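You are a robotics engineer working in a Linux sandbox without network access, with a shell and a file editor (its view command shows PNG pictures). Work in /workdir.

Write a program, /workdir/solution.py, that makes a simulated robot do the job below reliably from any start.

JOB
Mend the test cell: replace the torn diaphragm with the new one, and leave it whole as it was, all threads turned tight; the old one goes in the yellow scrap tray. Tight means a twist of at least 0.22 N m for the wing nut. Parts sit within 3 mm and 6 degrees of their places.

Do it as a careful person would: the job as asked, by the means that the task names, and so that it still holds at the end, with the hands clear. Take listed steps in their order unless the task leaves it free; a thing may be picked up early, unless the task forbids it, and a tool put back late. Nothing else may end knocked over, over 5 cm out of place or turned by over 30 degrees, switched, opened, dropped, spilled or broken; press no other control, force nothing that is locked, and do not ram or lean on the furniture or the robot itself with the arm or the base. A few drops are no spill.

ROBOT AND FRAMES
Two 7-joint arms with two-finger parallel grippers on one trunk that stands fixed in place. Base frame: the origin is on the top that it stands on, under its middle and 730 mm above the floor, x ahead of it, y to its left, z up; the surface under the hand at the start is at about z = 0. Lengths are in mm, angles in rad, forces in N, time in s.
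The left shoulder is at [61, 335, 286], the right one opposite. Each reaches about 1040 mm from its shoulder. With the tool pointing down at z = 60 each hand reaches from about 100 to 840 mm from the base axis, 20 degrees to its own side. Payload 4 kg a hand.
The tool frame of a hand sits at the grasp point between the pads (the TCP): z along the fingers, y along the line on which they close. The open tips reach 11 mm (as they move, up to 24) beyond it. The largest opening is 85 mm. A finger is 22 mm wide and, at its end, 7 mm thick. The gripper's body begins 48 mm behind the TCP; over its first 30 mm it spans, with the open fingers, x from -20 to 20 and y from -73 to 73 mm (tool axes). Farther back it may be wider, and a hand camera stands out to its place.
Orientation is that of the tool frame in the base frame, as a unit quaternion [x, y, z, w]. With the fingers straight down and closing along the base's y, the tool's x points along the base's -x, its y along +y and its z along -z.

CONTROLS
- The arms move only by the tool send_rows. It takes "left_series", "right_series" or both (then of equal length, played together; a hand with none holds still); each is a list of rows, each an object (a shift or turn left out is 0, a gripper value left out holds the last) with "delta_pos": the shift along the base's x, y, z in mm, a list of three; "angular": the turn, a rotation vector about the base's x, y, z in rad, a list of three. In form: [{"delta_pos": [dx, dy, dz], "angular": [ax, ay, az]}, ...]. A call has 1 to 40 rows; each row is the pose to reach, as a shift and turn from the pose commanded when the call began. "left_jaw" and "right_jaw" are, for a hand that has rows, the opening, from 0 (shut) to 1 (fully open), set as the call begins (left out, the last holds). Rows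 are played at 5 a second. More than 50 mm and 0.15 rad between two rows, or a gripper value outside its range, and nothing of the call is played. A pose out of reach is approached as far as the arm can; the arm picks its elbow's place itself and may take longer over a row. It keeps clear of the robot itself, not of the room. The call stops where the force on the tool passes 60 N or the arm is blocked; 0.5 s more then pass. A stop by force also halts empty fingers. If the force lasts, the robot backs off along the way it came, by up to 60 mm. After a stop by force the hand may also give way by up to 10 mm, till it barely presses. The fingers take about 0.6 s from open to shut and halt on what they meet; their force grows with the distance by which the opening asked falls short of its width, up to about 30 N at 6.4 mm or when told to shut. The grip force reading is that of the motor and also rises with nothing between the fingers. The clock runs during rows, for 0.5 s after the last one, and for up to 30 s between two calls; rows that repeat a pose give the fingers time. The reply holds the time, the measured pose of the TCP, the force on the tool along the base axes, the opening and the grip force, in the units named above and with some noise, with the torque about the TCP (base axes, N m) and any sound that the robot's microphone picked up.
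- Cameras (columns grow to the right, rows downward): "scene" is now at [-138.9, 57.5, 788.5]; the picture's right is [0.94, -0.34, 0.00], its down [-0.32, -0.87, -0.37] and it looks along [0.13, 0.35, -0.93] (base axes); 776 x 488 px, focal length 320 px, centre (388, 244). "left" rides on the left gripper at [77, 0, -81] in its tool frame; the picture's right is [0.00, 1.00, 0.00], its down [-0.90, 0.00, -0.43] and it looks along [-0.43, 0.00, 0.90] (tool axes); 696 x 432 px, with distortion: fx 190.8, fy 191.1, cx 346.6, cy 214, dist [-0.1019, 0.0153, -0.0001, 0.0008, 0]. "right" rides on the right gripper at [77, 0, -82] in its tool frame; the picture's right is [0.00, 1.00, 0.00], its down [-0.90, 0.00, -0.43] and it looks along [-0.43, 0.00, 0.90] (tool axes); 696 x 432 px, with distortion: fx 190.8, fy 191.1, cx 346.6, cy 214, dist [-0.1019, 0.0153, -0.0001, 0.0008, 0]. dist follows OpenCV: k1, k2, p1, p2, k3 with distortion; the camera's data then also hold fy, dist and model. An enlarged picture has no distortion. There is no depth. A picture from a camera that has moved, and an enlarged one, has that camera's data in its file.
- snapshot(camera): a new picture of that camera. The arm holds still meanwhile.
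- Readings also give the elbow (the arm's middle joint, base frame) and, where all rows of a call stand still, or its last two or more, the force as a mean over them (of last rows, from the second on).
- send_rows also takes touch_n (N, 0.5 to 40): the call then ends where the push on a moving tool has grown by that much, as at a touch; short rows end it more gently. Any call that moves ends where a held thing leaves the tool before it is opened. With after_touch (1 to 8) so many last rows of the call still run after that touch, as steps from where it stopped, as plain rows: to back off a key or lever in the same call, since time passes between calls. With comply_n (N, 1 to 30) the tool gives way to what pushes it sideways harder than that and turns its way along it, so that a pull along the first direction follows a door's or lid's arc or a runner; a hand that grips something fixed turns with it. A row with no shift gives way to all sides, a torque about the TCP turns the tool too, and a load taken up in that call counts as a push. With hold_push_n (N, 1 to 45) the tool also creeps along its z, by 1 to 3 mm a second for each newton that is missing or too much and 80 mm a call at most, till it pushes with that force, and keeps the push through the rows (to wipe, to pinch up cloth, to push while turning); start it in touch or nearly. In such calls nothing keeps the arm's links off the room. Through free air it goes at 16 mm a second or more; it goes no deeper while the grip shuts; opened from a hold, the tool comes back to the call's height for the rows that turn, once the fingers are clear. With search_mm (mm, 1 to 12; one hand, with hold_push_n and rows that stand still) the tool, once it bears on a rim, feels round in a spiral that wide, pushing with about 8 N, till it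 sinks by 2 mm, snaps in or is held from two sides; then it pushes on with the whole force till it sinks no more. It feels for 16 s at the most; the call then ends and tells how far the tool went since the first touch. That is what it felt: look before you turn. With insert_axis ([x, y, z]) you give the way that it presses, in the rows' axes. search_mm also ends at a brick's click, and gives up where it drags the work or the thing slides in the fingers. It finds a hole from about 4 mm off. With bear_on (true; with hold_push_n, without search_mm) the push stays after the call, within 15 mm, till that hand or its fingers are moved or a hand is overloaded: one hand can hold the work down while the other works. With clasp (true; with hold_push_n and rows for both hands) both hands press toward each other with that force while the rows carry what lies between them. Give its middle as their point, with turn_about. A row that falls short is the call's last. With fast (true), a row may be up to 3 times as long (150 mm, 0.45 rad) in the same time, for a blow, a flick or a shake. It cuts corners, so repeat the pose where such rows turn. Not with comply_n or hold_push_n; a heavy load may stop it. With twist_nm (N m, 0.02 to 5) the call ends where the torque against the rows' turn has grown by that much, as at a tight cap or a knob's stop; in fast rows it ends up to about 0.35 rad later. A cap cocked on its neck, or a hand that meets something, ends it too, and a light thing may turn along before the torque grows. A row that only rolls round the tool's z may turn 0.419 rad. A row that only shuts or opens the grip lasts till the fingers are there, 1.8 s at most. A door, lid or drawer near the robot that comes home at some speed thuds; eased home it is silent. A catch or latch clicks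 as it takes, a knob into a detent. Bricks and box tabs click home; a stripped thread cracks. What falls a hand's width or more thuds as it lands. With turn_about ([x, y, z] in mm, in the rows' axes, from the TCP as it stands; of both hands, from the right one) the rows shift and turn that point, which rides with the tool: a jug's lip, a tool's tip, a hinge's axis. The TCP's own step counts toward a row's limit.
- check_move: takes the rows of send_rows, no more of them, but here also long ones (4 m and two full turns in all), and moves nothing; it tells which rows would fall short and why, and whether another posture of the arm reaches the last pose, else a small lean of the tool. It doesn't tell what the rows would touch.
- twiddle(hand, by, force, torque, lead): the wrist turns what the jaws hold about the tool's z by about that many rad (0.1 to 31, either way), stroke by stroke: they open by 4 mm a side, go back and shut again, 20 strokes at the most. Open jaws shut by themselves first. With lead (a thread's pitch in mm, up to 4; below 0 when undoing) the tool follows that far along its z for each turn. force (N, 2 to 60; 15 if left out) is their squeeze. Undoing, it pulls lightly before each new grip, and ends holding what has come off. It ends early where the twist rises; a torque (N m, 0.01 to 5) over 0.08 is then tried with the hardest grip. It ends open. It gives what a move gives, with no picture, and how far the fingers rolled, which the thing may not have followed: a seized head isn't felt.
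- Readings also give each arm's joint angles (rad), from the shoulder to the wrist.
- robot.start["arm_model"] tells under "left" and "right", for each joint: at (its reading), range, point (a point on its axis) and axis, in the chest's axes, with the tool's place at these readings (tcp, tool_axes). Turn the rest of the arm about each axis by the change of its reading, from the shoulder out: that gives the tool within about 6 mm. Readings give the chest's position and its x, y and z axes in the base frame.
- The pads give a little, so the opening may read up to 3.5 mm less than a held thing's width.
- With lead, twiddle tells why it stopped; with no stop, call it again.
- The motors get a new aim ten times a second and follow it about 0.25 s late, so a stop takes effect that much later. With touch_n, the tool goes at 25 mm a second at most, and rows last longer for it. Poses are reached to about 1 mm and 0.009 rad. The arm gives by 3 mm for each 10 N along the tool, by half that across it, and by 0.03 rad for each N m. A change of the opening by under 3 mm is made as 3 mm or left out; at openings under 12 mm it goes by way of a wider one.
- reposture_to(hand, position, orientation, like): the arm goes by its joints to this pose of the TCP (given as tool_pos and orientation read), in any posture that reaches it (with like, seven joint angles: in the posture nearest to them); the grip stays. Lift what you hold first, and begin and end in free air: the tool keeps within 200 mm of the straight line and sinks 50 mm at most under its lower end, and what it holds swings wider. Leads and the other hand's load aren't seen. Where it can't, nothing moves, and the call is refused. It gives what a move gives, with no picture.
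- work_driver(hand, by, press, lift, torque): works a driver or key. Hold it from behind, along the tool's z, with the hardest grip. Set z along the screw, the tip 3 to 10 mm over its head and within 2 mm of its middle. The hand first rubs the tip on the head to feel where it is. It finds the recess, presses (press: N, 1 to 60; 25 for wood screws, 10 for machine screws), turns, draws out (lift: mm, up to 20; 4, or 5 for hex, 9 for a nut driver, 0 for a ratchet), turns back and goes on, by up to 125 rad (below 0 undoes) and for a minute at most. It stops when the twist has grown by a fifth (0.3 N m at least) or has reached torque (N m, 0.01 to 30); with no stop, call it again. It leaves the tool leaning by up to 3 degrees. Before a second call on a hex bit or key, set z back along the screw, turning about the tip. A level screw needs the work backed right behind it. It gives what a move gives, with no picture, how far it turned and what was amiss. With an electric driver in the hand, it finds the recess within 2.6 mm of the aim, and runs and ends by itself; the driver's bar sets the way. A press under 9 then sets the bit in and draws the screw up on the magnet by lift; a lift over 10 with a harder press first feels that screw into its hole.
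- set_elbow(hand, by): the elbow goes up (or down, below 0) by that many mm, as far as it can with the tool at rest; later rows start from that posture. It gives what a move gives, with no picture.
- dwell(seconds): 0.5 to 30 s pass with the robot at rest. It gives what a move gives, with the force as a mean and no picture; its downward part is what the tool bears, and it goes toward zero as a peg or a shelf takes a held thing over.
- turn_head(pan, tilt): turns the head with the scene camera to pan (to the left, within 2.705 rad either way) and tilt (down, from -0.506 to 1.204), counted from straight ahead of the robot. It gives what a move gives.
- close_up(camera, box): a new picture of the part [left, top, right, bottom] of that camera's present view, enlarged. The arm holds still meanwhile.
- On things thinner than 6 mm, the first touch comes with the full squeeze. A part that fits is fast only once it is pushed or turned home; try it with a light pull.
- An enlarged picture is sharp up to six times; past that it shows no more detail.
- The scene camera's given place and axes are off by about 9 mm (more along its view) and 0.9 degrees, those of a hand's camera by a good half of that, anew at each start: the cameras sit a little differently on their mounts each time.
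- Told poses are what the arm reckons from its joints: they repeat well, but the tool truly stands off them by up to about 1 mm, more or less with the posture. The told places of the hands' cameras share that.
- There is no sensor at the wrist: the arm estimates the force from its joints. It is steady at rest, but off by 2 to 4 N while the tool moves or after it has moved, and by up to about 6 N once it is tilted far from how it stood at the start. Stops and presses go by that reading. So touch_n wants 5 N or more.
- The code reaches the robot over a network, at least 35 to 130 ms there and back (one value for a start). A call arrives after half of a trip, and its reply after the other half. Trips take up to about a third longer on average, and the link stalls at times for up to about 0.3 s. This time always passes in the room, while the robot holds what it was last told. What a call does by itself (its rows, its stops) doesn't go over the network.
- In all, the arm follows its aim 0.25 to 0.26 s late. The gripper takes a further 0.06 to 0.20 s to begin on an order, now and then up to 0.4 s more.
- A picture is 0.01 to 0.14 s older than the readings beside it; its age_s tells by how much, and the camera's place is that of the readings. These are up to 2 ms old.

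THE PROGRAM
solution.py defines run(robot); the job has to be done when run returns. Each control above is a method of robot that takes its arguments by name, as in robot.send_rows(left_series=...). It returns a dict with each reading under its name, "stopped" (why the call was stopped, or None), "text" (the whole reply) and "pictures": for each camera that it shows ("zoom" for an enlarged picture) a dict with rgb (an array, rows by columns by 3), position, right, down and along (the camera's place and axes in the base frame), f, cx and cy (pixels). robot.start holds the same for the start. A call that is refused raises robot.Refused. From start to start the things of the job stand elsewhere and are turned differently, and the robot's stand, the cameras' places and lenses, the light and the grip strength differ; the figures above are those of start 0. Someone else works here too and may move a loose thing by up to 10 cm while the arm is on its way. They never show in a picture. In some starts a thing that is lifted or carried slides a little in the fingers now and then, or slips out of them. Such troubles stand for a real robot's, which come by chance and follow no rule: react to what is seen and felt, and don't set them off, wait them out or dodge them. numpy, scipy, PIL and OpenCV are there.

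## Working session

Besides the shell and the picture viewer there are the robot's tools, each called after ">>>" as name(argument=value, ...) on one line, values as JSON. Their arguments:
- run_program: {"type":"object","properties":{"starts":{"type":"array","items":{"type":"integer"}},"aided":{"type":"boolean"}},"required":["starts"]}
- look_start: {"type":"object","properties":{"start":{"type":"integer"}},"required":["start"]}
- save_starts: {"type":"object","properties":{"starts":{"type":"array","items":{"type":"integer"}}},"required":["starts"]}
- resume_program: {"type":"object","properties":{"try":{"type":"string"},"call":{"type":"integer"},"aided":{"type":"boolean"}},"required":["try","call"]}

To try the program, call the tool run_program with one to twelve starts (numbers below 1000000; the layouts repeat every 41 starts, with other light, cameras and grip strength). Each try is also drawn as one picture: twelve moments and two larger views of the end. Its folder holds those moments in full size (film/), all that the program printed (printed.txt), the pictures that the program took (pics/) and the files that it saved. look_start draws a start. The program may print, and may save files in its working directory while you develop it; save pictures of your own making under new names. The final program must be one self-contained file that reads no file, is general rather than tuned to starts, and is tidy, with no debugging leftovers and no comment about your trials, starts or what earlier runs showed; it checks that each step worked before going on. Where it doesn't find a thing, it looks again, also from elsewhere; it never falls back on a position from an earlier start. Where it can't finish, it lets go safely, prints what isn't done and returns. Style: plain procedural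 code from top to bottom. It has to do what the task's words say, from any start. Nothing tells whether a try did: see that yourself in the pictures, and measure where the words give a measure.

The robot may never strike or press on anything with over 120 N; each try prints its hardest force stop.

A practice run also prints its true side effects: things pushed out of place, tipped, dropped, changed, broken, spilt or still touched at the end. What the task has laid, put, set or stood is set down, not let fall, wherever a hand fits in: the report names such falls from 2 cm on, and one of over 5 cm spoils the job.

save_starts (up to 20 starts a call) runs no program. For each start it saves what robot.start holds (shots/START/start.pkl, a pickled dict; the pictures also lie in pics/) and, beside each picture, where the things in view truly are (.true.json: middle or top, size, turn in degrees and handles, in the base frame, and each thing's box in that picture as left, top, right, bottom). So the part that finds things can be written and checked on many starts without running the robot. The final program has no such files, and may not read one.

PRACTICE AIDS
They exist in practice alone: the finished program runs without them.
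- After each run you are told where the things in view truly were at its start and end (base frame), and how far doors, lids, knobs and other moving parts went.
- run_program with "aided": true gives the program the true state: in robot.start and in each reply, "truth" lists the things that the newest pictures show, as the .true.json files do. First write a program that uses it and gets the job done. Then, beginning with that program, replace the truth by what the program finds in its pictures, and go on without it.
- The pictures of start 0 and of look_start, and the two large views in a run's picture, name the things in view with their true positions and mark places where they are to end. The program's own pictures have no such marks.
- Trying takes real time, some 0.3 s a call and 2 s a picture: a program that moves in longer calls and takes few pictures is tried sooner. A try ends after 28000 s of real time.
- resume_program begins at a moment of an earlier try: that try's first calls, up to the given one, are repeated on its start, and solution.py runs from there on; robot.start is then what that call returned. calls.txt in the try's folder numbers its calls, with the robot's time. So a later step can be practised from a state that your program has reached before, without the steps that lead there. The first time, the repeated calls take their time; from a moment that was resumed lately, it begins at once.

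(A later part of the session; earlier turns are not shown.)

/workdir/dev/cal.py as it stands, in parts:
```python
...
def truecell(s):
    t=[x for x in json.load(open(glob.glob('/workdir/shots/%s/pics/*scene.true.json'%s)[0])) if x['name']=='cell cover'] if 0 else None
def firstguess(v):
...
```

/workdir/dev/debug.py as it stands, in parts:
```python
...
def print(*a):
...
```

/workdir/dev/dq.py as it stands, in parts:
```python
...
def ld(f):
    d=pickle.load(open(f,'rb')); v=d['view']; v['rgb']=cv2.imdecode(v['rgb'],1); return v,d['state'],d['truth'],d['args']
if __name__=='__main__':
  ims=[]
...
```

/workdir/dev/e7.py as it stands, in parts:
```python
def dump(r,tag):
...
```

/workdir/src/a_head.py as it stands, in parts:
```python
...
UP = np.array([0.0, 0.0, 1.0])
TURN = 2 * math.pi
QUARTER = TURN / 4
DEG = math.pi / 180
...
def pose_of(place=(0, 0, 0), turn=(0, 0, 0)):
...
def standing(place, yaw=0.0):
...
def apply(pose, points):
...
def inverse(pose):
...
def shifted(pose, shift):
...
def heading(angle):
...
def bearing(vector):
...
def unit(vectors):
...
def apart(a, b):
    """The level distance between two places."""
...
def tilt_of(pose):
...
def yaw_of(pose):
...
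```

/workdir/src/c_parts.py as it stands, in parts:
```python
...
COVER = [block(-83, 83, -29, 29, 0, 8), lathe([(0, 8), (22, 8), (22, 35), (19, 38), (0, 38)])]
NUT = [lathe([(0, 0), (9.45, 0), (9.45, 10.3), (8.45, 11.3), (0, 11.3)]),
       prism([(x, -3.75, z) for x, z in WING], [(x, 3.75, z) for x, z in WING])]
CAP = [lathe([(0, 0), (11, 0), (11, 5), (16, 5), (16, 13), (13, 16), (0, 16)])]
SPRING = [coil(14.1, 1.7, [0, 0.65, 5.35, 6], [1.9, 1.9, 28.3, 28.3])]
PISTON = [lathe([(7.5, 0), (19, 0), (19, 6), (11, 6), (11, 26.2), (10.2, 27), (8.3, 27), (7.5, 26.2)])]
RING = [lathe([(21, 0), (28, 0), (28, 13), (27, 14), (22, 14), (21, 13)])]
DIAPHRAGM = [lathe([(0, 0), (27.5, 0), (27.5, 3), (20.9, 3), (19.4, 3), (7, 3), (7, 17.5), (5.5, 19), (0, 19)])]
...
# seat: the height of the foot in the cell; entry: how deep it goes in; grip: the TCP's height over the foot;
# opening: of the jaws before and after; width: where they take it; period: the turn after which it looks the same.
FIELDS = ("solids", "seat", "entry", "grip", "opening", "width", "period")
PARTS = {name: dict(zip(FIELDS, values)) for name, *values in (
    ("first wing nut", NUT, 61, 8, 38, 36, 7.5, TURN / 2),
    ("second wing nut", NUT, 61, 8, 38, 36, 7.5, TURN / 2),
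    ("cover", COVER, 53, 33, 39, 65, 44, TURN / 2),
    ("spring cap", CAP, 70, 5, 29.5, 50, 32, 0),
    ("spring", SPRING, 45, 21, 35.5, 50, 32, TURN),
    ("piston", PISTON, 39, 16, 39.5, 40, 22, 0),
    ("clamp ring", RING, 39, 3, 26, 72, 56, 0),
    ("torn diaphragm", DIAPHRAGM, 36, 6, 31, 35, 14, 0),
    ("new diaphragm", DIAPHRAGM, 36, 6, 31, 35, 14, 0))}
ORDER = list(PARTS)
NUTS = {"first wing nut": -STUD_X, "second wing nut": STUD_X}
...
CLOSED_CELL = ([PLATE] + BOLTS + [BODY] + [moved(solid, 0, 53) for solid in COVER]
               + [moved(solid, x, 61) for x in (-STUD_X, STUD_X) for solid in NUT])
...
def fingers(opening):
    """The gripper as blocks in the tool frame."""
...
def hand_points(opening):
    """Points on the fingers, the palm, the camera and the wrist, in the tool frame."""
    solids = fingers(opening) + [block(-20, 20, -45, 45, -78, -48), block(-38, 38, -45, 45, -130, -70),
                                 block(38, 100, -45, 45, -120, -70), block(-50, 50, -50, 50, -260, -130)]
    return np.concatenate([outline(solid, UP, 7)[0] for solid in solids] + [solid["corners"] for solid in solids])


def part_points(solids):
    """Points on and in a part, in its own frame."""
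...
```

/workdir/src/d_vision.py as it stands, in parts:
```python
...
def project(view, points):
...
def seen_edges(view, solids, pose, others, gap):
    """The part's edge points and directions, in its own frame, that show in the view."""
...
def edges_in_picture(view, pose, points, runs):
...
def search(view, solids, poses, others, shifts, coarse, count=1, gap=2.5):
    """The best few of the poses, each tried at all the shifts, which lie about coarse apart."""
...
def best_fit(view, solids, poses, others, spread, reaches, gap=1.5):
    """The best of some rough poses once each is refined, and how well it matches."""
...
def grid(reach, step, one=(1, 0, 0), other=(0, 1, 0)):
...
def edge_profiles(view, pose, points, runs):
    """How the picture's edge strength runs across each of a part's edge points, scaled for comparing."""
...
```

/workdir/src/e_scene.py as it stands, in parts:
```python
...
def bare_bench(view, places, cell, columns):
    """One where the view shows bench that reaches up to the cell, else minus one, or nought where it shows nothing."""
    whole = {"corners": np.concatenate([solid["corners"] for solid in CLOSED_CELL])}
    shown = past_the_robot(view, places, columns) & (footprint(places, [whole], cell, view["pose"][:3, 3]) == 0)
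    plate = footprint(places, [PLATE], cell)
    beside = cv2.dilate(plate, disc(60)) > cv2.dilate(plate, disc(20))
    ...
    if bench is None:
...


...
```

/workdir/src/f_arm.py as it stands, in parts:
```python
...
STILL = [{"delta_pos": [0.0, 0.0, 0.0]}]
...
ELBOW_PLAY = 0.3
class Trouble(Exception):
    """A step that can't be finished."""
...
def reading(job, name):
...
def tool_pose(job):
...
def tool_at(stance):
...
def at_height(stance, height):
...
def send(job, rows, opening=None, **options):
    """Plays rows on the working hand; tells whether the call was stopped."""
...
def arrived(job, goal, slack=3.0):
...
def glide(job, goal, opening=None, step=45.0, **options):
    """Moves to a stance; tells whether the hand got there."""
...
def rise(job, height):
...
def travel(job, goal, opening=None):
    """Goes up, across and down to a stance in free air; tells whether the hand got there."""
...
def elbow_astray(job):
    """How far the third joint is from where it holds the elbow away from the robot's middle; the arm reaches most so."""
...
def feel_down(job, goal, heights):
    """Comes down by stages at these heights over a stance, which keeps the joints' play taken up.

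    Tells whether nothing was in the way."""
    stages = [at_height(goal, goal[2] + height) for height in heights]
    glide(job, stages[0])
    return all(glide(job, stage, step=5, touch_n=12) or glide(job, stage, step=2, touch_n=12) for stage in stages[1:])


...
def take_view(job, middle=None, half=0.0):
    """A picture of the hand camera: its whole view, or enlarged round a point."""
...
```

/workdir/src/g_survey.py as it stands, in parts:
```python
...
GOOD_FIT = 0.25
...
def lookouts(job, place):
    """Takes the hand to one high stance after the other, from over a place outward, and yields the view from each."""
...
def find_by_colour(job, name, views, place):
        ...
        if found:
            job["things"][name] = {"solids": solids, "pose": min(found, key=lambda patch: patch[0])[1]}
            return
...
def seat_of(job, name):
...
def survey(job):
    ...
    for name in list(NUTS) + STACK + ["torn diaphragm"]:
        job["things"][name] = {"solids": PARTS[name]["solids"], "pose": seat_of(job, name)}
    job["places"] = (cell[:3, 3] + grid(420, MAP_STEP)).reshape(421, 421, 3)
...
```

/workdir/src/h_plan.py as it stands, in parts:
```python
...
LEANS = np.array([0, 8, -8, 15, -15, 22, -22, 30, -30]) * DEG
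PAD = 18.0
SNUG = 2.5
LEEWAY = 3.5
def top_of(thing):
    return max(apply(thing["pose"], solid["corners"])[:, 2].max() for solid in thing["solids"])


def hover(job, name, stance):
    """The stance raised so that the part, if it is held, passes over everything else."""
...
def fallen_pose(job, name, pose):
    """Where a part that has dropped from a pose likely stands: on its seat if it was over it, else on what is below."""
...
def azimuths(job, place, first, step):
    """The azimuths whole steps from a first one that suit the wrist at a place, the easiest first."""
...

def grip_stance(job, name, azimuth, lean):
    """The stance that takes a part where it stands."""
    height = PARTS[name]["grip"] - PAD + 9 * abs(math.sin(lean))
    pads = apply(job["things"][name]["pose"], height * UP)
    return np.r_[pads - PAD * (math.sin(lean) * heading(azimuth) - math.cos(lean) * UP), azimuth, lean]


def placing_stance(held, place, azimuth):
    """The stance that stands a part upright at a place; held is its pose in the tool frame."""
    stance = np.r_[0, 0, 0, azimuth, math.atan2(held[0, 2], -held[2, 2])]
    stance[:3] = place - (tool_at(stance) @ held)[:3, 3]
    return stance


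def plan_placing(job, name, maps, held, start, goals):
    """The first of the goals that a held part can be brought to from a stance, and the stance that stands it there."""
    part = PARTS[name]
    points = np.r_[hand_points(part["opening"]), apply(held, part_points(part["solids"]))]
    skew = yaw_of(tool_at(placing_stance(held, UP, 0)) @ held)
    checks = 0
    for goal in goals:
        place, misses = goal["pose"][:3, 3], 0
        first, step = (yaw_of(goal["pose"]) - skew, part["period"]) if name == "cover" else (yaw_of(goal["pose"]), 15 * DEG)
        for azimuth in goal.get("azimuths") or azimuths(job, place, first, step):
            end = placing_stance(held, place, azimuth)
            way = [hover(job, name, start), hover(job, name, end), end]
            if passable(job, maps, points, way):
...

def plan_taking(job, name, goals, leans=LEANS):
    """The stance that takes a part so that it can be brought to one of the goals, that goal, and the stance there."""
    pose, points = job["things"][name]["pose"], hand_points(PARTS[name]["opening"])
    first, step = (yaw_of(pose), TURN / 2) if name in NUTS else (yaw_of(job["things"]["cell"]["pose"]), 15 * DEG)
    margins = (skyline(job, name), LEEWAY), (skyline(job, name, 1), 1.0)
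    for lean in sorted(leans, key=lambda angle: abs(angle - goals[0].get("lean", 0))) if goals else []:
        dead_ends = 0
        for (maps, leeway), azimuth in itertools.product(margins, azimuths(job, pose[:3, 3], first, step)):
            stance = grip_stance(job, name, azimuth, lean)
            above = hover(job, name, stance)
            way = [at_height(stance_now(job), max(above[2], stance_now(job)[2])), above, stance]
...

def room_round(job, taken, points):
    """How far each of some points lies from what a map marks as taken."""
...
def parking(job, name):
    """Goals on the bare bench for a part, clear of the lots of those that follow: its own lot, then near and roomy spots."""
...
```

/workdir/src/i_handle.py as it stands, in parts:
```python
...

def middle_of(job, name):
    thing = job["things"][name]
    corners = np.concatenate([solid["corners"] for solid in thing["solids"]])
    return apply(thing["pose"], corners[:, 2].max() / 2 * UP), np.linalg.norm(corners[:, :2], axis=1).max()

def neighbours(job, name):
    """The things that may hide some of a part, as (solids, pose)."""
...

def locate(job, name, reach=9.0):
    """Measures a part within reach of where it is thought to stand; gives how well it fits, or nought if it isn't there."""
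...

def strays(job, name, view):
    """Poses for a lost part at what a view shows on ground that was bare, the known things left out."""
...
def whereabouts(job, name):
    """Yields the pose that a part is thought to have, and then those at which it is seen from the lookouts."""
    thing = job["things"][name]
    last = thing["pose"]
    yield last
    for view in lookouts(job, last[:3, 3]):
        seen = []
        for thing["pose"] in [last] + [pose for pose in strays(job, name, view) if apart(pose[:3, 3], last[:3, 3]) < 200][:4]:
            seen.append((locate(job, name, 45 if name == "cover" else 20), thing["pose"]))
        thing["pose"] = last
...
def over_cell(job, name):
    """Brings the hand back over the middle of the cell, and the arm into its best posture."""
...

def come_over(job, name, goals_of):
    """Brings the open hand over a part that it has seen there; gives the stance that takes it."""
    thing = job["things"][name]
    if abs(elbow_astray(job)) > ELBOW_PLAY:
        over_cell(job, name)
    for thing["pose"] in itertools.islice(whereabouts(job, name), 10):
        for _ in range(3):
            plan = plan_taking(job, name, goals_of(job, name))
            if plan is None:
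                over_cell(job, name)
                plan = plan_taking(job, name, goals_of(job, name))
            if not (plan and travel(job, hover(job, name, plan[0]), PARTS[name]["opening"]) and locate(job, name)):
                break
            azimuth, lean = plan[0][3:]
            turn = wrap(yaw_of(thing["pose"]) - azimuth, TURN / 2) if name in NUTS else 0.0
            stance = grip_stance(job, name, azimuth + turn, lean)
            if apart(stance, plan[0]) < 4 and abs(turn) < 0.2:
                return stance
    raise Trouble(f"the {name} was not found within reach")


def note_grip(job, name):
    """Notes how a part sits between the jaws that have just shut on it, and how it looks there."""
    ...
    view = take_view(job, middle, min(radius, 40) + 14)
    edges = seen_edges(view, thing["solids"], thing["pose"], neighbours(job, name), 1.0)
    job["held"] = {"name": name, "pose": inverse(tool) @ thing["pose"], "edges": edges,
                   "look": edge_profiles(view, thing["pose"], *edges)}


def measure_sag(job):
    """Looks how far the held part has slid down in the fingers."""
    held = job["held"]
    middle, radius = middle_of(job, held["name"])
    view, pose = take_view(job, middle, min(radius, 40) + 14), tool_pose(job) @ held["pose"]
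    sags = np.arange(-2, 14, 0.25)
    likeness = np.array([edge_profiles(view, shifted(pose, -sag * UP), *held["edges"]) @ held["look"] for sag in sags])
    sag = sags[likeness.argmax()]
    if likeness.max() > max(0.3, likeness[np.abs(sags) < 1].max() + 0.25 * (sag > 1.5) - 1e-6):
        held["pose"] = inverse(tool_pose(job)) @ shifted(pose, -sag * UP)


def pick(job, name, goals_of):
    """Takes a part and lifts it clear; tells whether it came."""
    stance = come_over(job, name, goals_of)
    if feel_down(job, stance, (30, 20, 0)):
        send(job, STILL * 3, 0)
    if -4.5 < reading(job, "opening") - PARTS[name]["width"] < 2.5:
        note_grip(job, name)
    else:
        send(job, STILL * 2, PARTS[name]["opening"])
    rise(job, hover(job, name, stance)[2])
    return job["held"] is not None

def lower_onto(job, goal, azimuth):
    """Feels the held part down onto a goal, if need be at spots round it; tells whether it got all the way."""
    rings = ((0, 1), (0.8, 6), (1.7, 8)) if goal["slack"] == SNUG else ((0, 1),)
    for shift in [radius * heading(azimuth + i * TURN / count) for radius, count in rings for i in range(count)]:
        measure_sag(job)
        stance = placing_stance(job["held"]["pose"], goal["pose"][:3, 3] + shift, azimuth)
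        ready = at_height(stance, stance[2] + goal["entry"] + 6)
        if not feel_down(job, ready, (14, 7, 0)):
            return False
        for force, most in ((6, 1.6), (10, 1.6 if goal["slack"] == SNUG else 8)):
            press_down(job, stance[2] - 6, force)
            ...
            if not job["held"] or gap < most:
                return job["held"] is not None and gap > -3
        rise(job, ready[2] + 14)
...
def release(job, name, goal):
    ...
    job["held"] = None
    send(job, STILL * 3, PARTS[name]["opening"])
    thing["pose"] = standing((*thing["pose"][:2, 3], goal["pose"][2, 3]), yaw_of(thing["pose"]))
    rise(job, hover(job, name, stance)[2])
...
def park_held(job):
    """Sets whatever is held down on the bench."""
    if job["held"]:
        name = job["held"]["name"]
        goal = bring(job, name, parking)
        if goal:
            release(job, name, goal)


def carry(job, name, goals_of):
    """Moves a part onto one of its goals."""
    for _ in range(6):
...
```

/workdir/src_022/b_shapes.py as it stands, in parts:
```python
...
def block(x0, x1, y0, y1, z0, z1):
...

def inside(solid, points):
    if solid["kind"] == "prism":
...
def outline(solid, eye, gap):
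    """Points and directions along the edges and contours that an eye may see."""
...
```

View /workdir/pics/m.png

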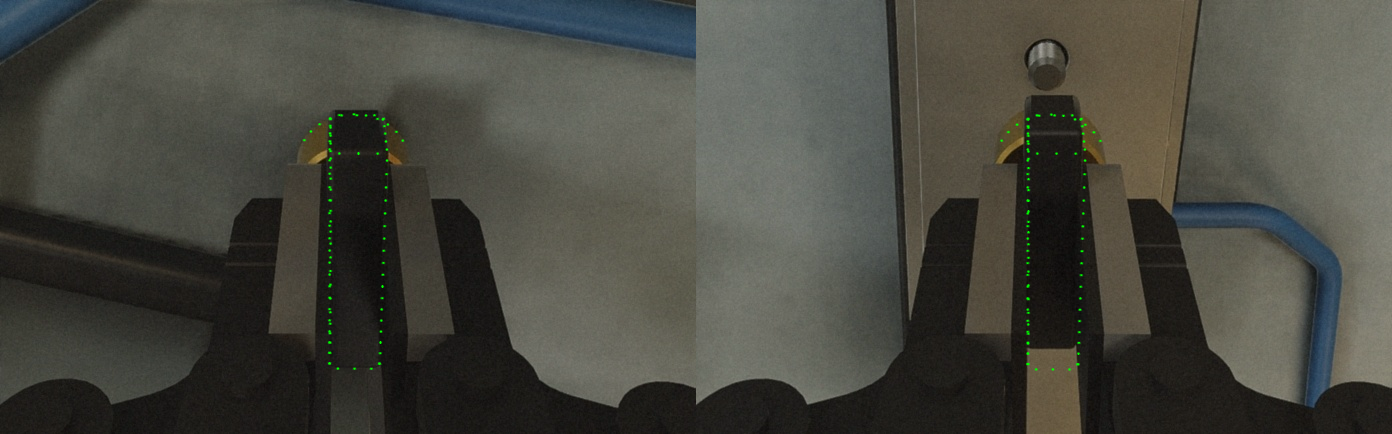

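```bash
cd /workdir && cat > dev/sag.py <<'E'
exec(open('/workdir/dev/dq.py').read().split("if __name__")[0])
TN={"first wing nut":"wing nut","second wing nut":"wing nut","cover":"cell cover"}
rows=[]
for d in sorted(glob.glob('/workdir/runs/02[34]_start*')):
    if d.endswith('024_start20'): continue
    g=None
    for f in sorted(glob.glob(d+'/v*.pkl')):
        if 'note_grip' in f: g=f
        elif 'measure_sag' in f and g:
            v0,j0,_,_=ld(g); v,j,truth,_=ld(f); g=None; h=j0['held']; name=h['name']
            p0=tool_pose(j0)@h['pose']; p=tool_pose(j)@h['pose']
            c=apply(p,max(s['corners'][:,2].max() for s in PARTS[name]['solids'])/2*UP)
            ts=[c-t['centre'] for t in truth if t['name']==TN.get(name,name)]
            if not ts: continue
            e=min(ts,key=np.linalg.norm)
            if np.linalg.norm(e)>20: continue
            sags=np.arange(-2,14,.25); P,R=h['edges']
            px,n=edges_in_picture(v0,p0,P,R); dd=unit(project(v0,apply(p0,P)-UP)-px); s=np.abs((n*dd).sum(1))
            out=[]
            for k in (s>-1,s>.7):
                look=edge_profiles(v0,p0,P[k],R[k])
                out.append(np.array([edge_profiles(v,shifted(p,-x*UP),P[k],R[k])@look for x in sags]))
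            rows.append((d[-11:]+f[f.rfind('/v'):][:6],name,e[2],out))
pickle.dump(rows,open('/tmp/sag.pkl','wb'))
E
python3 dev/sag.py; python3 - <<'E'
import pickle,numpy as np
rows=pickle.load(open('/tmp/sag.pkl','rb')); sags=np.arange(-2,14,.25); print(len(rows))
for n,name,e,out in rows:
    b=[(sags[o.argmax()],o.max(),o[np.abs(sags)<1].max()) for o in out]
    if abs(e)>1.5 or any(abs(x[0])>1 for x in b) or b[1][1]<.35: print(n,name,'%.1f'%e,' | '.join('%.2f %.2f %.2f'%x for x in b))
E
```

```text
319
/023_start0/v0227 second wing nut 2.7 2.25 0.48 0.18 | 2.25 0.85 -0.14
/023_start0/v0250 cover 4.1 2.75 0.45 -0.01 | 2.75 0.67 -0.30
/023_start0/v0331 piston 0.3 1.00 0.32 0.27 | 1.25 0.57 0.46
/023_start0/v0533 second wing nut 2.2 2.25 0.46 -0.01 | 2.25 0.81 -0.33
/023_start1/v0303 clamp ring -0.1 -1.25 0.57 0.42 | -1.25 0.62 0.41
023_start10/v0384 clamp ring -0.6 -1.25 0.33 0.29 | -1.00 0.46 0.41
023_start13/v0123 first wing nut 0.4 -1.50 0.60 0.50 | -1.50 0.67 0.42
023_start13/v0200 second wing nut 1.8 1.25 0.13 0.11 | 1.25 0.55 0.48
023_start13/v0552 first wing nut 3.1 2.75 0.71 0.43 | 3.00 0.72 -0.37
023_start14/v0328 torn diaphragm -0.2 0.50 0.10 0.10 | 0.00 0.23 0.23
/023_start5/v0122 first wing nut 0.3 1.25 0.58 0.53 | 1.25 0.64 0.50
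/023_start6/v0202 second wing nut -0.6 11.00 -0.02 -0.19 | -0.75 0.40 0.40
/023_start6/v0225 cover 5.3 5.00 0.34 0.00 | 5.00 0.49 0.05
/024_start0/v0247 second wing nut 3.5 4.00 0.65 0.48 | 4.25 0.51 -0.03
024_start14/v0208 second wing nut 3.4 3.25 0.13 0.03 | 3.50 0.55 -0.03
024_start14/v0273 spring -0.7 -1.50 0.19 0.05 | -1.50 0.27 0.07
024_start14/v0491 second wing nut 4.1 4.75 0.46 0.34 | 4.75 0.62 0.03
024_start14/v0621 second wing nut 3.4 3.00 0.34 0.09 | 2.75 0.73 -0.12
024_start17/v0338 torn diaphragm 0.6 2.50 0.44 0.08 | 2.50 0.53 0.02
024_start18/v0237 cover -0.1 7.25 0.14 0.14 | -0.75 0.42 0.42
024_start18/v0278 spring 0.3 0.50 0.15 0.15 | 0.50 0.22 0.22
024_start18/v0348 torn diaphragm -0.7 1.25 0.58 0.51 | 1.25 0.64 0.54
024_start22/v0122 first wing nut -0.5 -1.25 -0.06 -0.08 | -1.00 0.56 0.50
024_start22/v0207 second wing nut 0.0 13.00 -0.02 -0.07 | 0.00 0.58 0.58
024_start22/v0491 second wing nut -0.1 1.25 0.74 0.68 | 1.25 0.87 0.68
024_start22/v0562 first wing nut 3.0 4.00 0.05 -0.17 | 4.00 0.65 -0.09
024_start25/v0508 second wing nut 3.1 4.50 0.26 0.09 | 4.50 0.65 -0.10
/024_start3/v0371 torn diaphragm -1.6 1.50 0.25 0.21 | 1.50 0.40 0.33
/024_start3/v0517 second wing nut -0.3 -1.25 0.46 0.43 | -1.25 0.73 0.57
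```

```bash
cd /workdir && cp -r src src_024 && python3 - <<'E'
def edit(p,*pairs):
    s=open(p).read()
    for a,b in pairs:
        assert s.count(a)==1,(p,a,s.count(a))
        s=s.replace(a,b)
    open(p,'w').write(s)

edit('src/b_shapes.py',
('''def inside(solid, points):''','''def corners_of(solids):
    return np.concatenate([solid["corners"] for solid in solids])


def inside(solid, points):'''))

edit('src/c_parts.py',
('''# opening: of the jaws before and after; width: where they take it; period: the turn after which it looks the same.
FIELDS = ("solids", "seat", "entry", "grip", "opening", "width", "period")''',
'''# opening: of the jaws before and after; width: where they take it; period: the turn after which it looks the same;
# tilts: in degrees about its x axis, at which it may lean or lie after a fall.
FIELDS = ("solids", "seat", "entry", "grip", "opening", "width", "period", "tilts")'''),
('''    ("first wing nut", NUT, 61, 8, 38, 36, 7.5, TURN / 2),
    ("second wing nut", NUT, 61, 8, 38, 36, 7.5, TURN / 2),
    ("cover", COVER, 53, 33, 39, 65, 44, TURN / 2),
    ("spring cap", CAP, 70, 5, 29.5, 50, 32, 0),
    ("spring", SPRING, 45, 21, 35.5, 50, 32, TURN),
    ("piston", PISTON, 39, 16, 39.5, 40, 22, 0),
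    ("clamp ring", RING, 39, 3, 26, 72, 56, 0),
    ("torn diaphragm", DIAPHRAGM, 36, 6, 31, 35, 14, 0),
    ("new diaphragm", DIAPHRAGM, 36, 6, 31, 35, 14, 0))}''',
'''    ("first wing nut", NUT, 61, 8, 38, 36, 7.5, TURN / 2, (90, 108)),
    ("second wing nut", NUT, 61, 8, 38, 36, 7.5, TURN / 2, (90, 108)),
    ("cover", COVER, 53, 33, 39, 65, 44, TURN / 2, ()),
    ("spring cap", CAP, 70, 5, 29.5, 50, 32, 0, (18, 90, 180)),
    ("spring", SPRING, 45, 21, 35.5, 50, 32, TURN, (18, 90)),
    ("piston", PISTON, 39, 16, 39.5, 40, 22, 0, (18, 111, 180)),
    ("clamp ring", RING, 39, 3, 26, 72, 56, 0, (15, 90)),
    ("torn diaphragm", DIAPHRAGM, 36, 6, 31, 35, 14, 0, (15, 144)),
    ("new diaphragm", DIAPHRAGM, 36, 6, 31, 35, 14, 0, (15, 144)))}'''),
('''block(-50, 50, -50, 50, -260, -130)]
    return np.concatenate([outline(solid, UP, 7)[0] for solid in solids] + [solid["corners"] for solid in solids])''',
'''block(-50, 50, -50, 50, -360, -130)]
    return np.concatenate([outline(solid, UP, 7)[0] for solid in solids] + [corners_of(solids)])'''))

edit('src/e_scene.py',
('''    whole = {"corners": np.concatenate([solid["corners"] for solid in CLOSED_CELL])}
''','''    whole = {"corners": corners_of(CLOSED_CELL)}
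'''))

edit('src/f_arm.py',
('''    name = job["held"]["name"]
    pose = tool_pose(job) @ job["held"]["pose"]
    if reading(job, "opening") < 3:
        print(f"The {name} has slipped out of the fingers.")
        pose = fallen_pose(job, name, pose)
        job["held"] = None
    job["things"][name]["pose"] = pose
''','''    name = job["held"]["name"]
    thing = job["things"][name]
    thing["pose"] = tool_pose(job) @ job["held"]["pose"]
    if reading(job, "opening") < job["held"]["opening"] - 4:
        print(f"The {name} has slipped out of the fingers.")
        thing.update(pose=fallen_pose(job, name, thing["pose"]), fallen=True)
        job["held"] = None
'''),
('''    Tells whether nothing was in the way."""
    stages = [at_height(goal, goal[2] + height) for height in heights]
    glide(job, stages[0])
    return all(glide(job, stage, step=5, touch_n=12) or glide(job, stage, step=2, touch_n=12) for stage in stages[1:])
''','''    Tells whether nothing was in the way and nothing slipped out of the fingers."""
    held, stages = job["held"], [at_height(goal, goal[2] + height) for height in heights]
    glide(job, stages[0])
    for stage in stages[1:]:
        if not any(job["held"] is held and glide(job, stage, step=step, touch_n=12) for step in (5, 2)):
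            return False
    return job["held"] is held
'''))

edit('src/g_survey.py',
('''            job["things"][name] = {"solids": solids, "pose": min(found, key=lambda patch: patch[0])[1]}''',
'''            job["things"][name] = dict(PARTS.get(name, {}), solids=solids, pose=min(found, key=lambda patch: patch[0])[1])'''),
('''        job["things"][name] = {"solids": PARTS[name]["solids"], "pose": seat_of(job, name)}''',
'''        job["things"][name] = dict(PARTS[name], pose=seat_of(job, name))'''))

edit('src/h_plan.py',
('''PAD = 18.0
''','''STEEP_LEANS = np.array([45, -42, 36, -35, 28, -28]) * DEG
STEEPEST = 42 * DEG
ASKEW = 1 * DEG
TOPPLED = 45 * DEG
PAD = 18.0
'''),
('''    return max(apply(thing["pose"], solid["corners"])[:, 2].max() for solid in thing["solids"])
''','''    return apply(thing["pose"], corners_of(thing["solids"]))[:, 2].max()
'''),
('''def grip_stance(job, name, azimuth, lean):
    """The stance that takes a part where it stands."""
    height = PARTS[name]["grip"] - PAD + 9 * abs(math.sin(lean))
    pads = apply(job["things"][name]["pose"], height * UP)
    return np.r_[pads - PAD * (math.sin(lean) * heading(azimuth) - math.cos(lean) * UP), azimuth, lean]


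def placing_stance(held, place, azimuth):
    """The stance that stands a part upright at a place; held is its pose in the tool frame."""
    stance = np.r_[0, 0, 0, azimuth, math.atan2(held[0, 2], -held[2, 2])]
    stance[:3] = place - (tool_at(stance) @ held)[:3, 3]
    return stance
''','''def widest_grip(name):
    """The figures for taking a part at its widest along its x axis, as one that lies on its side has to be taken."""
    corners = corners_of(PARTS[name]["solids"])
    half = corners[:, 0].max()
    return {"grip": corners[corners[:, 0] > half - 0.1, 2].mean() + PAD, "opening": 2 * half + 17, "width": 2 * half}


def by_the_tips(job, name):
    return name in NUTS and job["things"][name]["width"] > PARTS[name]["width"]


def grip_azimuths(job, name):
    pose = job["things"][name]["pose"]
    if name in NUTS:
        first, step = yaw_of(pose) + QUARTER * by_the_tips(job, name), TURN / 2
    elif math.sin(tilt_of(pose)) > 0.5:
        first, step = bearing(pose[:3, 2]), TURN / 2
    else:
        first, step = yaw_of(job["things"]["cell"]["pose"]), 15 * DEG
    return azimuths(job, pose[:3, 3], first, step)


def grip_stance(job, name, azimuth, lean):
    """The stance that takes a part where it is, with the finger tips over what it rests on."""
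    thing = job["things"][name]
    pads = apply(thing["pose"], (thing["grip"] - PAD) * UP)
    pads[2] = max(pads[2], apply(thing["pose"], corners_of(thing["solids"]))[:, 2].min() + 7) + 9 * abs(math.sin(lean))
    return np.r_[pads - PAD * (math.sin(lean) * heading(azimuth) - math.cos(lean) * UP), azimuth, lean]


def load_points(job, name, held):
    """Points on the hand and on a part that it holds at a pose, in the tool frame."""
    thing = job["things"][name]
    return np.r_[hand_points(thing["opening"]), apply(held, part_points(thing["solids"]))]


def placing_stance(held, points, place, azimuth):
    """The stance that stands a held part at a place, as upright as the hand can lean and with no point under the place."""
    stance = np.r_[0, 0, 0, azimuth, np.clip(math.atan2(held[0, 2], -held[2, 2]), -STEEPEST, STEEPEST)]
    stance[:3] = place - (tool_at(stance) @ held)[:3, 3]
    depth = place[2] - apply(tool_at(stance), points)[:, 2].min()
    return at_height(stance, stance[2] + depth) if depth > 1 else stance
'''),
('''    part = PARTS[name]
    points = np.r_[hand_points(part["opening"]), apply(held, part_points(part["solids"]))]
    skew = yaw_of(tool_at(placing_stance(held, UP, 0)) @ held)
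    checks = 0
    for goal in goals:
        place, misses = goal["pose"][:3, 3], 0
        first, step = (yaw_of(goal["pose"]) - skew, part["period"]) if name == "cover" else (yaw_of(goal["pose"]), 15 * DEG)
        for azimuth in goal.get("azimuths") or azimuths(job, place, first, step):
            end = placing_stance(held, place, azimuth)
''','''    points, checks = load_points(job, name, held), 0
    skew, step = 0.0, 15 * DEG
    if name == "cover" or by_the_tips(job, name):
        skew, step = yaw_of(tool_at(placing_stance(held, points, UP, 0)) @ held), TURN / 2
    for goal in goals:
        place, misses = goal["pose"][:3, 3], 0
        for azimuth in goal.get("azimuths") or azimuths(job, place, yaw_of(goal["pose"]) - skew, step):
            end = placing_stance(held, points, place, azimuth)
'''),
('''def plan_taking(job, name, goals, leans=LEANS):''','''def plan_taking(job, name, goals, leans):'''),
('''    pose, points = job["things"][name]["pose"], hand_points(PARTS[name]["opening"])
    first, step = (yaw_of(pose), TURN / 2) if name in NUTS else (yaw_of(job["things"]["cell"]["pose"]), 15 * DEG)
''','''    pose, points = job["things"][name]["pose"], hand_points(job["things"][name]["opening"])
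'''),
('''    for lean in sorted(leans, key=lambda angle: abs(angle - goals[0].get("lean", 0))) if goals else []:
        dead_ends = 0
        for (maps, leeway), azimuth in itertools.product(margins, azimuths(job, pose[:3, 3], first, step)):
            stance = grip_stance(job, name, azimuth, lean)
''','''    for lean in leans if goals else []:
        dead_ends = 0
        for (maps, leeway), azimuth in itertools.product(margins, grip_azimuths(job, name)):
            if lean * heading(azimuth) @ pose[:3, 2] > 0.2:
                continue
            stance = grip_stance(job, name, azimuth, lean)
'''),
('''def room_round(job, taken, points):''','''def plan_fetching(job, name, goals_of):
    """Chooses how to grip a part; gives the stance, and whether it only serves to stand the part anew on the bench."""
    thing, goals = job["things"][name], goals_of(job, name)
    tilt, hint = tilt_of(thing["pose"]), goals[0].get("lean", 0) if goals else 0
    usual = [0.0] if name in NUTS else sorted(LEANS, key=lambda lean: abs(lean - hint))
    for possible, grip, leans, makeshift in ((tilt < ASKEW, PARTS[name], usual, False),
                                             (tilt < TOPPLED, PARTS[name], LEANS, True),
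                                             (tilt < TOPPLED and name in NUTS, widest_grip(name), LEANS, True),
                                             (tilt > TOPPLED and name != "cover", widest_grip(name), STEEP_LEANS, True)):
        if possible:
            thing.update(grip)
            plan = plan_taking(job, name, parking(job, name) if makeshift else goals, leans)
            if plan:
                return plan[0], makeshift
    return None


def room_round(job, taken, points):'''))

edit('src/i_handle.py',
('''    corners = np.concatenate([solid["corners"] for solid in thing["solids"]])
''','''    corners = corners_of(thing["solids"])
'''),
(open('src/i_handle.py').read().split('def locate(')[1].split('def strays(')[0],
'''job, name, reach=9.0, fallen=False):
    """Measures a part within reach of where it is thought to be; gives how well it fits, or nought if it isn't there."""
    thing, others, period = job["things"][name], neighbours(job, name), PARTS[name]["period"]
    middle, radius = middle_of(job, name)
    view, coarse = take_view(job, middle, radius + reach + 12), max(0.75, reach / 22)

    def fit(poses, spread):
        rough = search(view, thing["solids"], poses, others, grid(reach, coarse), coarse, count=3, gap=1.5)
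        return best_fit(view, thing["solids"], rough, others, spread, (1.35 * coarse, 1, 0.6, 0.4, 0.3, 0.25))

    span, step = (1.2 * reach * DEG, 3 * DEG) if name == "cover" else (period / 2, period / 15)
    turned = [thing["pose"] @ standing((0, 0, 0), yaw) for yaw in (np.arange(-span, span, step) if period else [0.0])]
    if tilt_of(thing["pose"]) > ASKEW:
        pose, quality = fit(turned if name == "spring" else [thing["pose"]], LOOSE)
    else:
        pose, quality = fit(turned, [2, 2, 0, 0, 0, 0.1 * bool(period)])
    if fallen:
        other_pose, other_quality = fit(turned + tumbled(name, thing["pose"][:3, 3]), LOOSE)
        if other_quality > quality + 0.06:
            pose, quality = other_pose, other_quality
    if quality < GOOD_FIT or any(solids is thing["solids"] and apart(at[:3, 3], pose[:3, 3]) < 12 for solids, at in others):
        return 0.0
    thing["pose"] = pose
    return quality


'''),
('''def locate(''','''def tumbled(name, place):
    """The poses in which a part may lean or lie on a place."""
    poses = []
    for tilt, yaw in itertools.product(PARTS[name]["tilts"], range(0, 360, 15)):
        pose = standing(place, yaw * DEG) @ pose_of(turn=(tilt * DEG, 0, 0))
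        corners = apply(pose, corners_of(PARTS[name]["solids"]))
        poses.append(shifted(pose, place - (*corners[:, :2].mean(0), corners[:, 2].min())))
    return poses


def locate('''),
('''def middle_of(job, name):''','''LOOSE = [2, 2, 2, 0.15, 0.15, 0.15]


def middle_of(job, name):'''),
('''    """Yields the pose that a part is thought to have, and then those at which it is seen from the lookouts."""
    thing = job["things"][name]
    last = thing["pose"]
    yield last
''','''    """Yields the pose that a part was left in, unless it has fallen, and then those at which the lookouts show it."""
    thing = job["things"][name]
    if not thing.pop("fallen", False):
        yield thing["pose"]
    last = thing["pose"] if tilt_of(thing["pose"]) < ASKEW else fallen_pose(job, name, thing["pose"])
'''),
('''locate(job, name, 45 if name == "cover" else 20), thing["pose"]))''','''locate(job, name, 45 if name == "cover" else 30, fallen=True), thing["pose"]))'''),
(open('src/i_handle.py').read().split('def come_over(')[1].split('def note_grip(')[0],
'''job, name, goals_of):
    """Brings the open hand over a part that it has seen there; gives the stance that takes it, and if that is a makeshift."""
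    thing = job["things"][name]
    if abs(elbow_astray(job)) > ELBOW_PLAY:
        over_cell(job, name)
    for thing["pose"] in itertools.islice(whereabouts(job, name), 10):
        for _ in range(3):
            plan = plan_fetching(job, name, goals_of)
            if plan is None:
                over_cell(job, name)
                plan = plan_fetching(job, name, goals_of)
            if not (plan and travel(job, hover(job, name, plan[0]), thing["opening"]) and locate(job, name)):
                break
            planned, makeshift = plan
            azimuth = min(grip_azimuths(job, name), key=lambda angle: abs(angle - planned[3]))
            stance = grip_stance(job, name, azimuth, planned[4])
            if apart(stance, planned) < 4 and abs(azimuth - planned[3]) < 0.2:
                return stance, makeshift
    raise Trouble(f"the {name} was not found within reach")


'''),
('''    edges = seen_edges(view, thing["solids"], thing["pose"], neighbours(job, name), 1.0)
    job["held"] = {"name": name, "pose": inverse(tool) @ thing["pose"], "edges": edges,
                   "look": edge_profiles(view, thing["pose"], *edges)}
''','''    points, runs = seen_edges(view, thing["solids"], thing["pose"], neighbours(job, name), 1.0)
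    pixels, normals = edges_in_picture(view, thing["pose"], points, runs)
    telling = np.abs((normals * unit(project(view, apply(thing["pose"], points) - UP) - pixels)).sum(1)) > 0.7
    job["held"] = {"name": name, "pose": inverse(tool) @ thing["pose"], "opening": reading(job, "opening"),
                   "edges": (points[telling], runs[telling])}
    if telling.any():
        job["held"]["look"] = edge_profiles(view, thing["pose"], *job["held"]["edges"])
'''),
('''    held = job["held"]
    middle, radius = middle_of(job, held["name"])
''','''    held = job["held"]
    if "look" not in held:
        return
    middle, radius = middle_of(job, held["name"])
'''),
('''    sag = sags[likeness.argmax()]
    if likeness.max() > max(0.3, likeness[np.abs(sags) < 1].max() + 0.25 * (sag > 1.5) - 1e-6):
        held["pose"] = inverse(tool_pose(job)) @ shifted(pose, -sag * UP)
''','''    if likeness.max() > max(0.35, likeness[sags < 1.5].max() + 0.2):
        held["pose"] = inverse(tool_pose(job)) @ shifted(pose, -sags[likeness.argmax()] * UP)
'''),
('''    """Takes a part and lifts it clear; tells whether it came."""
    stance = come_over(job, name, goals_of)
    if feel_down(job, stance, (30, 20, 0)):
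        send(job, STILL * 3, 0)
    if -4.5 < reading(job, "opening") - PARTS[name]["width"] < 2.5:
        note_grip(job, name)
    else:
        send(job, STILL * 2, PARTS[name]["opening"])
    rise(job, hover(job, name, stance)[2])
''','''    """Takes a part and lifts it clear; tells whether the hand then holds it fit for its goals."""
    thing = job["things"][name]
    stance, makeshift = come_over(job, name, goals_of)
    if feel_down(job, stance, (30, 20, 0)) or (makeshift and arrived(job, stance, 6)):
        send(job, STILL * 3, 0)
    if -4.5 < reading(job, "opening") - thing["width"] < 2.5 + 3 * makeshift:
        note_grip(job, name)
    else:
        send(job, STILL * 2, thing["opening"])
    rise(job, hover(job, name, stance)[2])
    if makeshift:
        park_held(job)
        if job["held"]:
            raise Trouble(f"there is no room to stand the {name} anew")
'''),
('''    rings = ((0, 1), (0.8, 6), (1.7, 8)) if goal["slack"] == SNUG else ((0, 1),)
''','''    held, snug = job["held"], goal["slack"] == SNUG
    rings = ((0, 1), (0.8, 6), (1.7, 8)) if snug else ((0, 1),)
'''),
('''        stance = placing_stance(job["held"]["pose"], goal["pose"][:3, 3] + shift, azimuth)
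''','''        points = load_points(job, held["name"], held["pose"])
        stance = placing_stance(held["pose"], points, goal["pose"][:3, 3] + shift, azimuth)
'''),
('''(10, 1.6 if goal["slack"] == SNUG else 8)''','''(10, 1.6 if snug else 8)'''),
('''                return job["held"] is not None and gap > -3''','''                return job["held"] is not None and (gap > -3 or not snug)'''),
('''    send(job, STILL * 3, PARTS[name]["opening"])
    thing["pose"] = standing''','''    send(job, STILL * 3, thing["opening"])
    thing["fallen"] = tilt_of(thing["pose"]) > TOPPLED
    thing["pose"] = standing'''))
E
grep -n "plan_taking\|placing_stance\|PARTS\[name\]\[\"\(opening\|grip\|width\)" src/*.py | cut -c1-170
```

```text
src/h_plan.py:20:    hang = PARTS[name]["grip"] + 30 * abs(stance[4])
src/h_plan.py:80:    return name in NUTS and job["things"][name]["width"] > PARTS[name]["width"]
src/h_plan.py:108:def placing_stance(held, points, place, azimuth):
src/h_plan.py:121:        skew, step = yaw_of(tool_at(placing_stance(held, points, UP, 0)) @ held), TURN / 2
src/h_plan.py:125:            end = placing_stance(held, points, place, azimuth)
src/h_plan.py:138:def plan_taking(job, name, goals, leans):
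src/h_plan.py:170:            plan = plan_taking(job, name, parking(job, name) if makeshift else goals, leans)
src/h_plan.py:215:        plan = plan_taking(trial, name, parking(trial, name), [0.0] if name in NUTS else LEANS)
src/h_plan.py:219:            jaws = [solid for solid in fingers(PARTS[name]["opening"]) if solid["corners"][:, 2].max() > 0]
src/i_handle.py:161:        stance = placing_stance(held["pose"], points, goal["pose"][:3, 3] + shift, azimuth)
src/j_nuts.py:11:    place = apply(seat_of(job, name), PARTS[name]["grip"] * UP)
```

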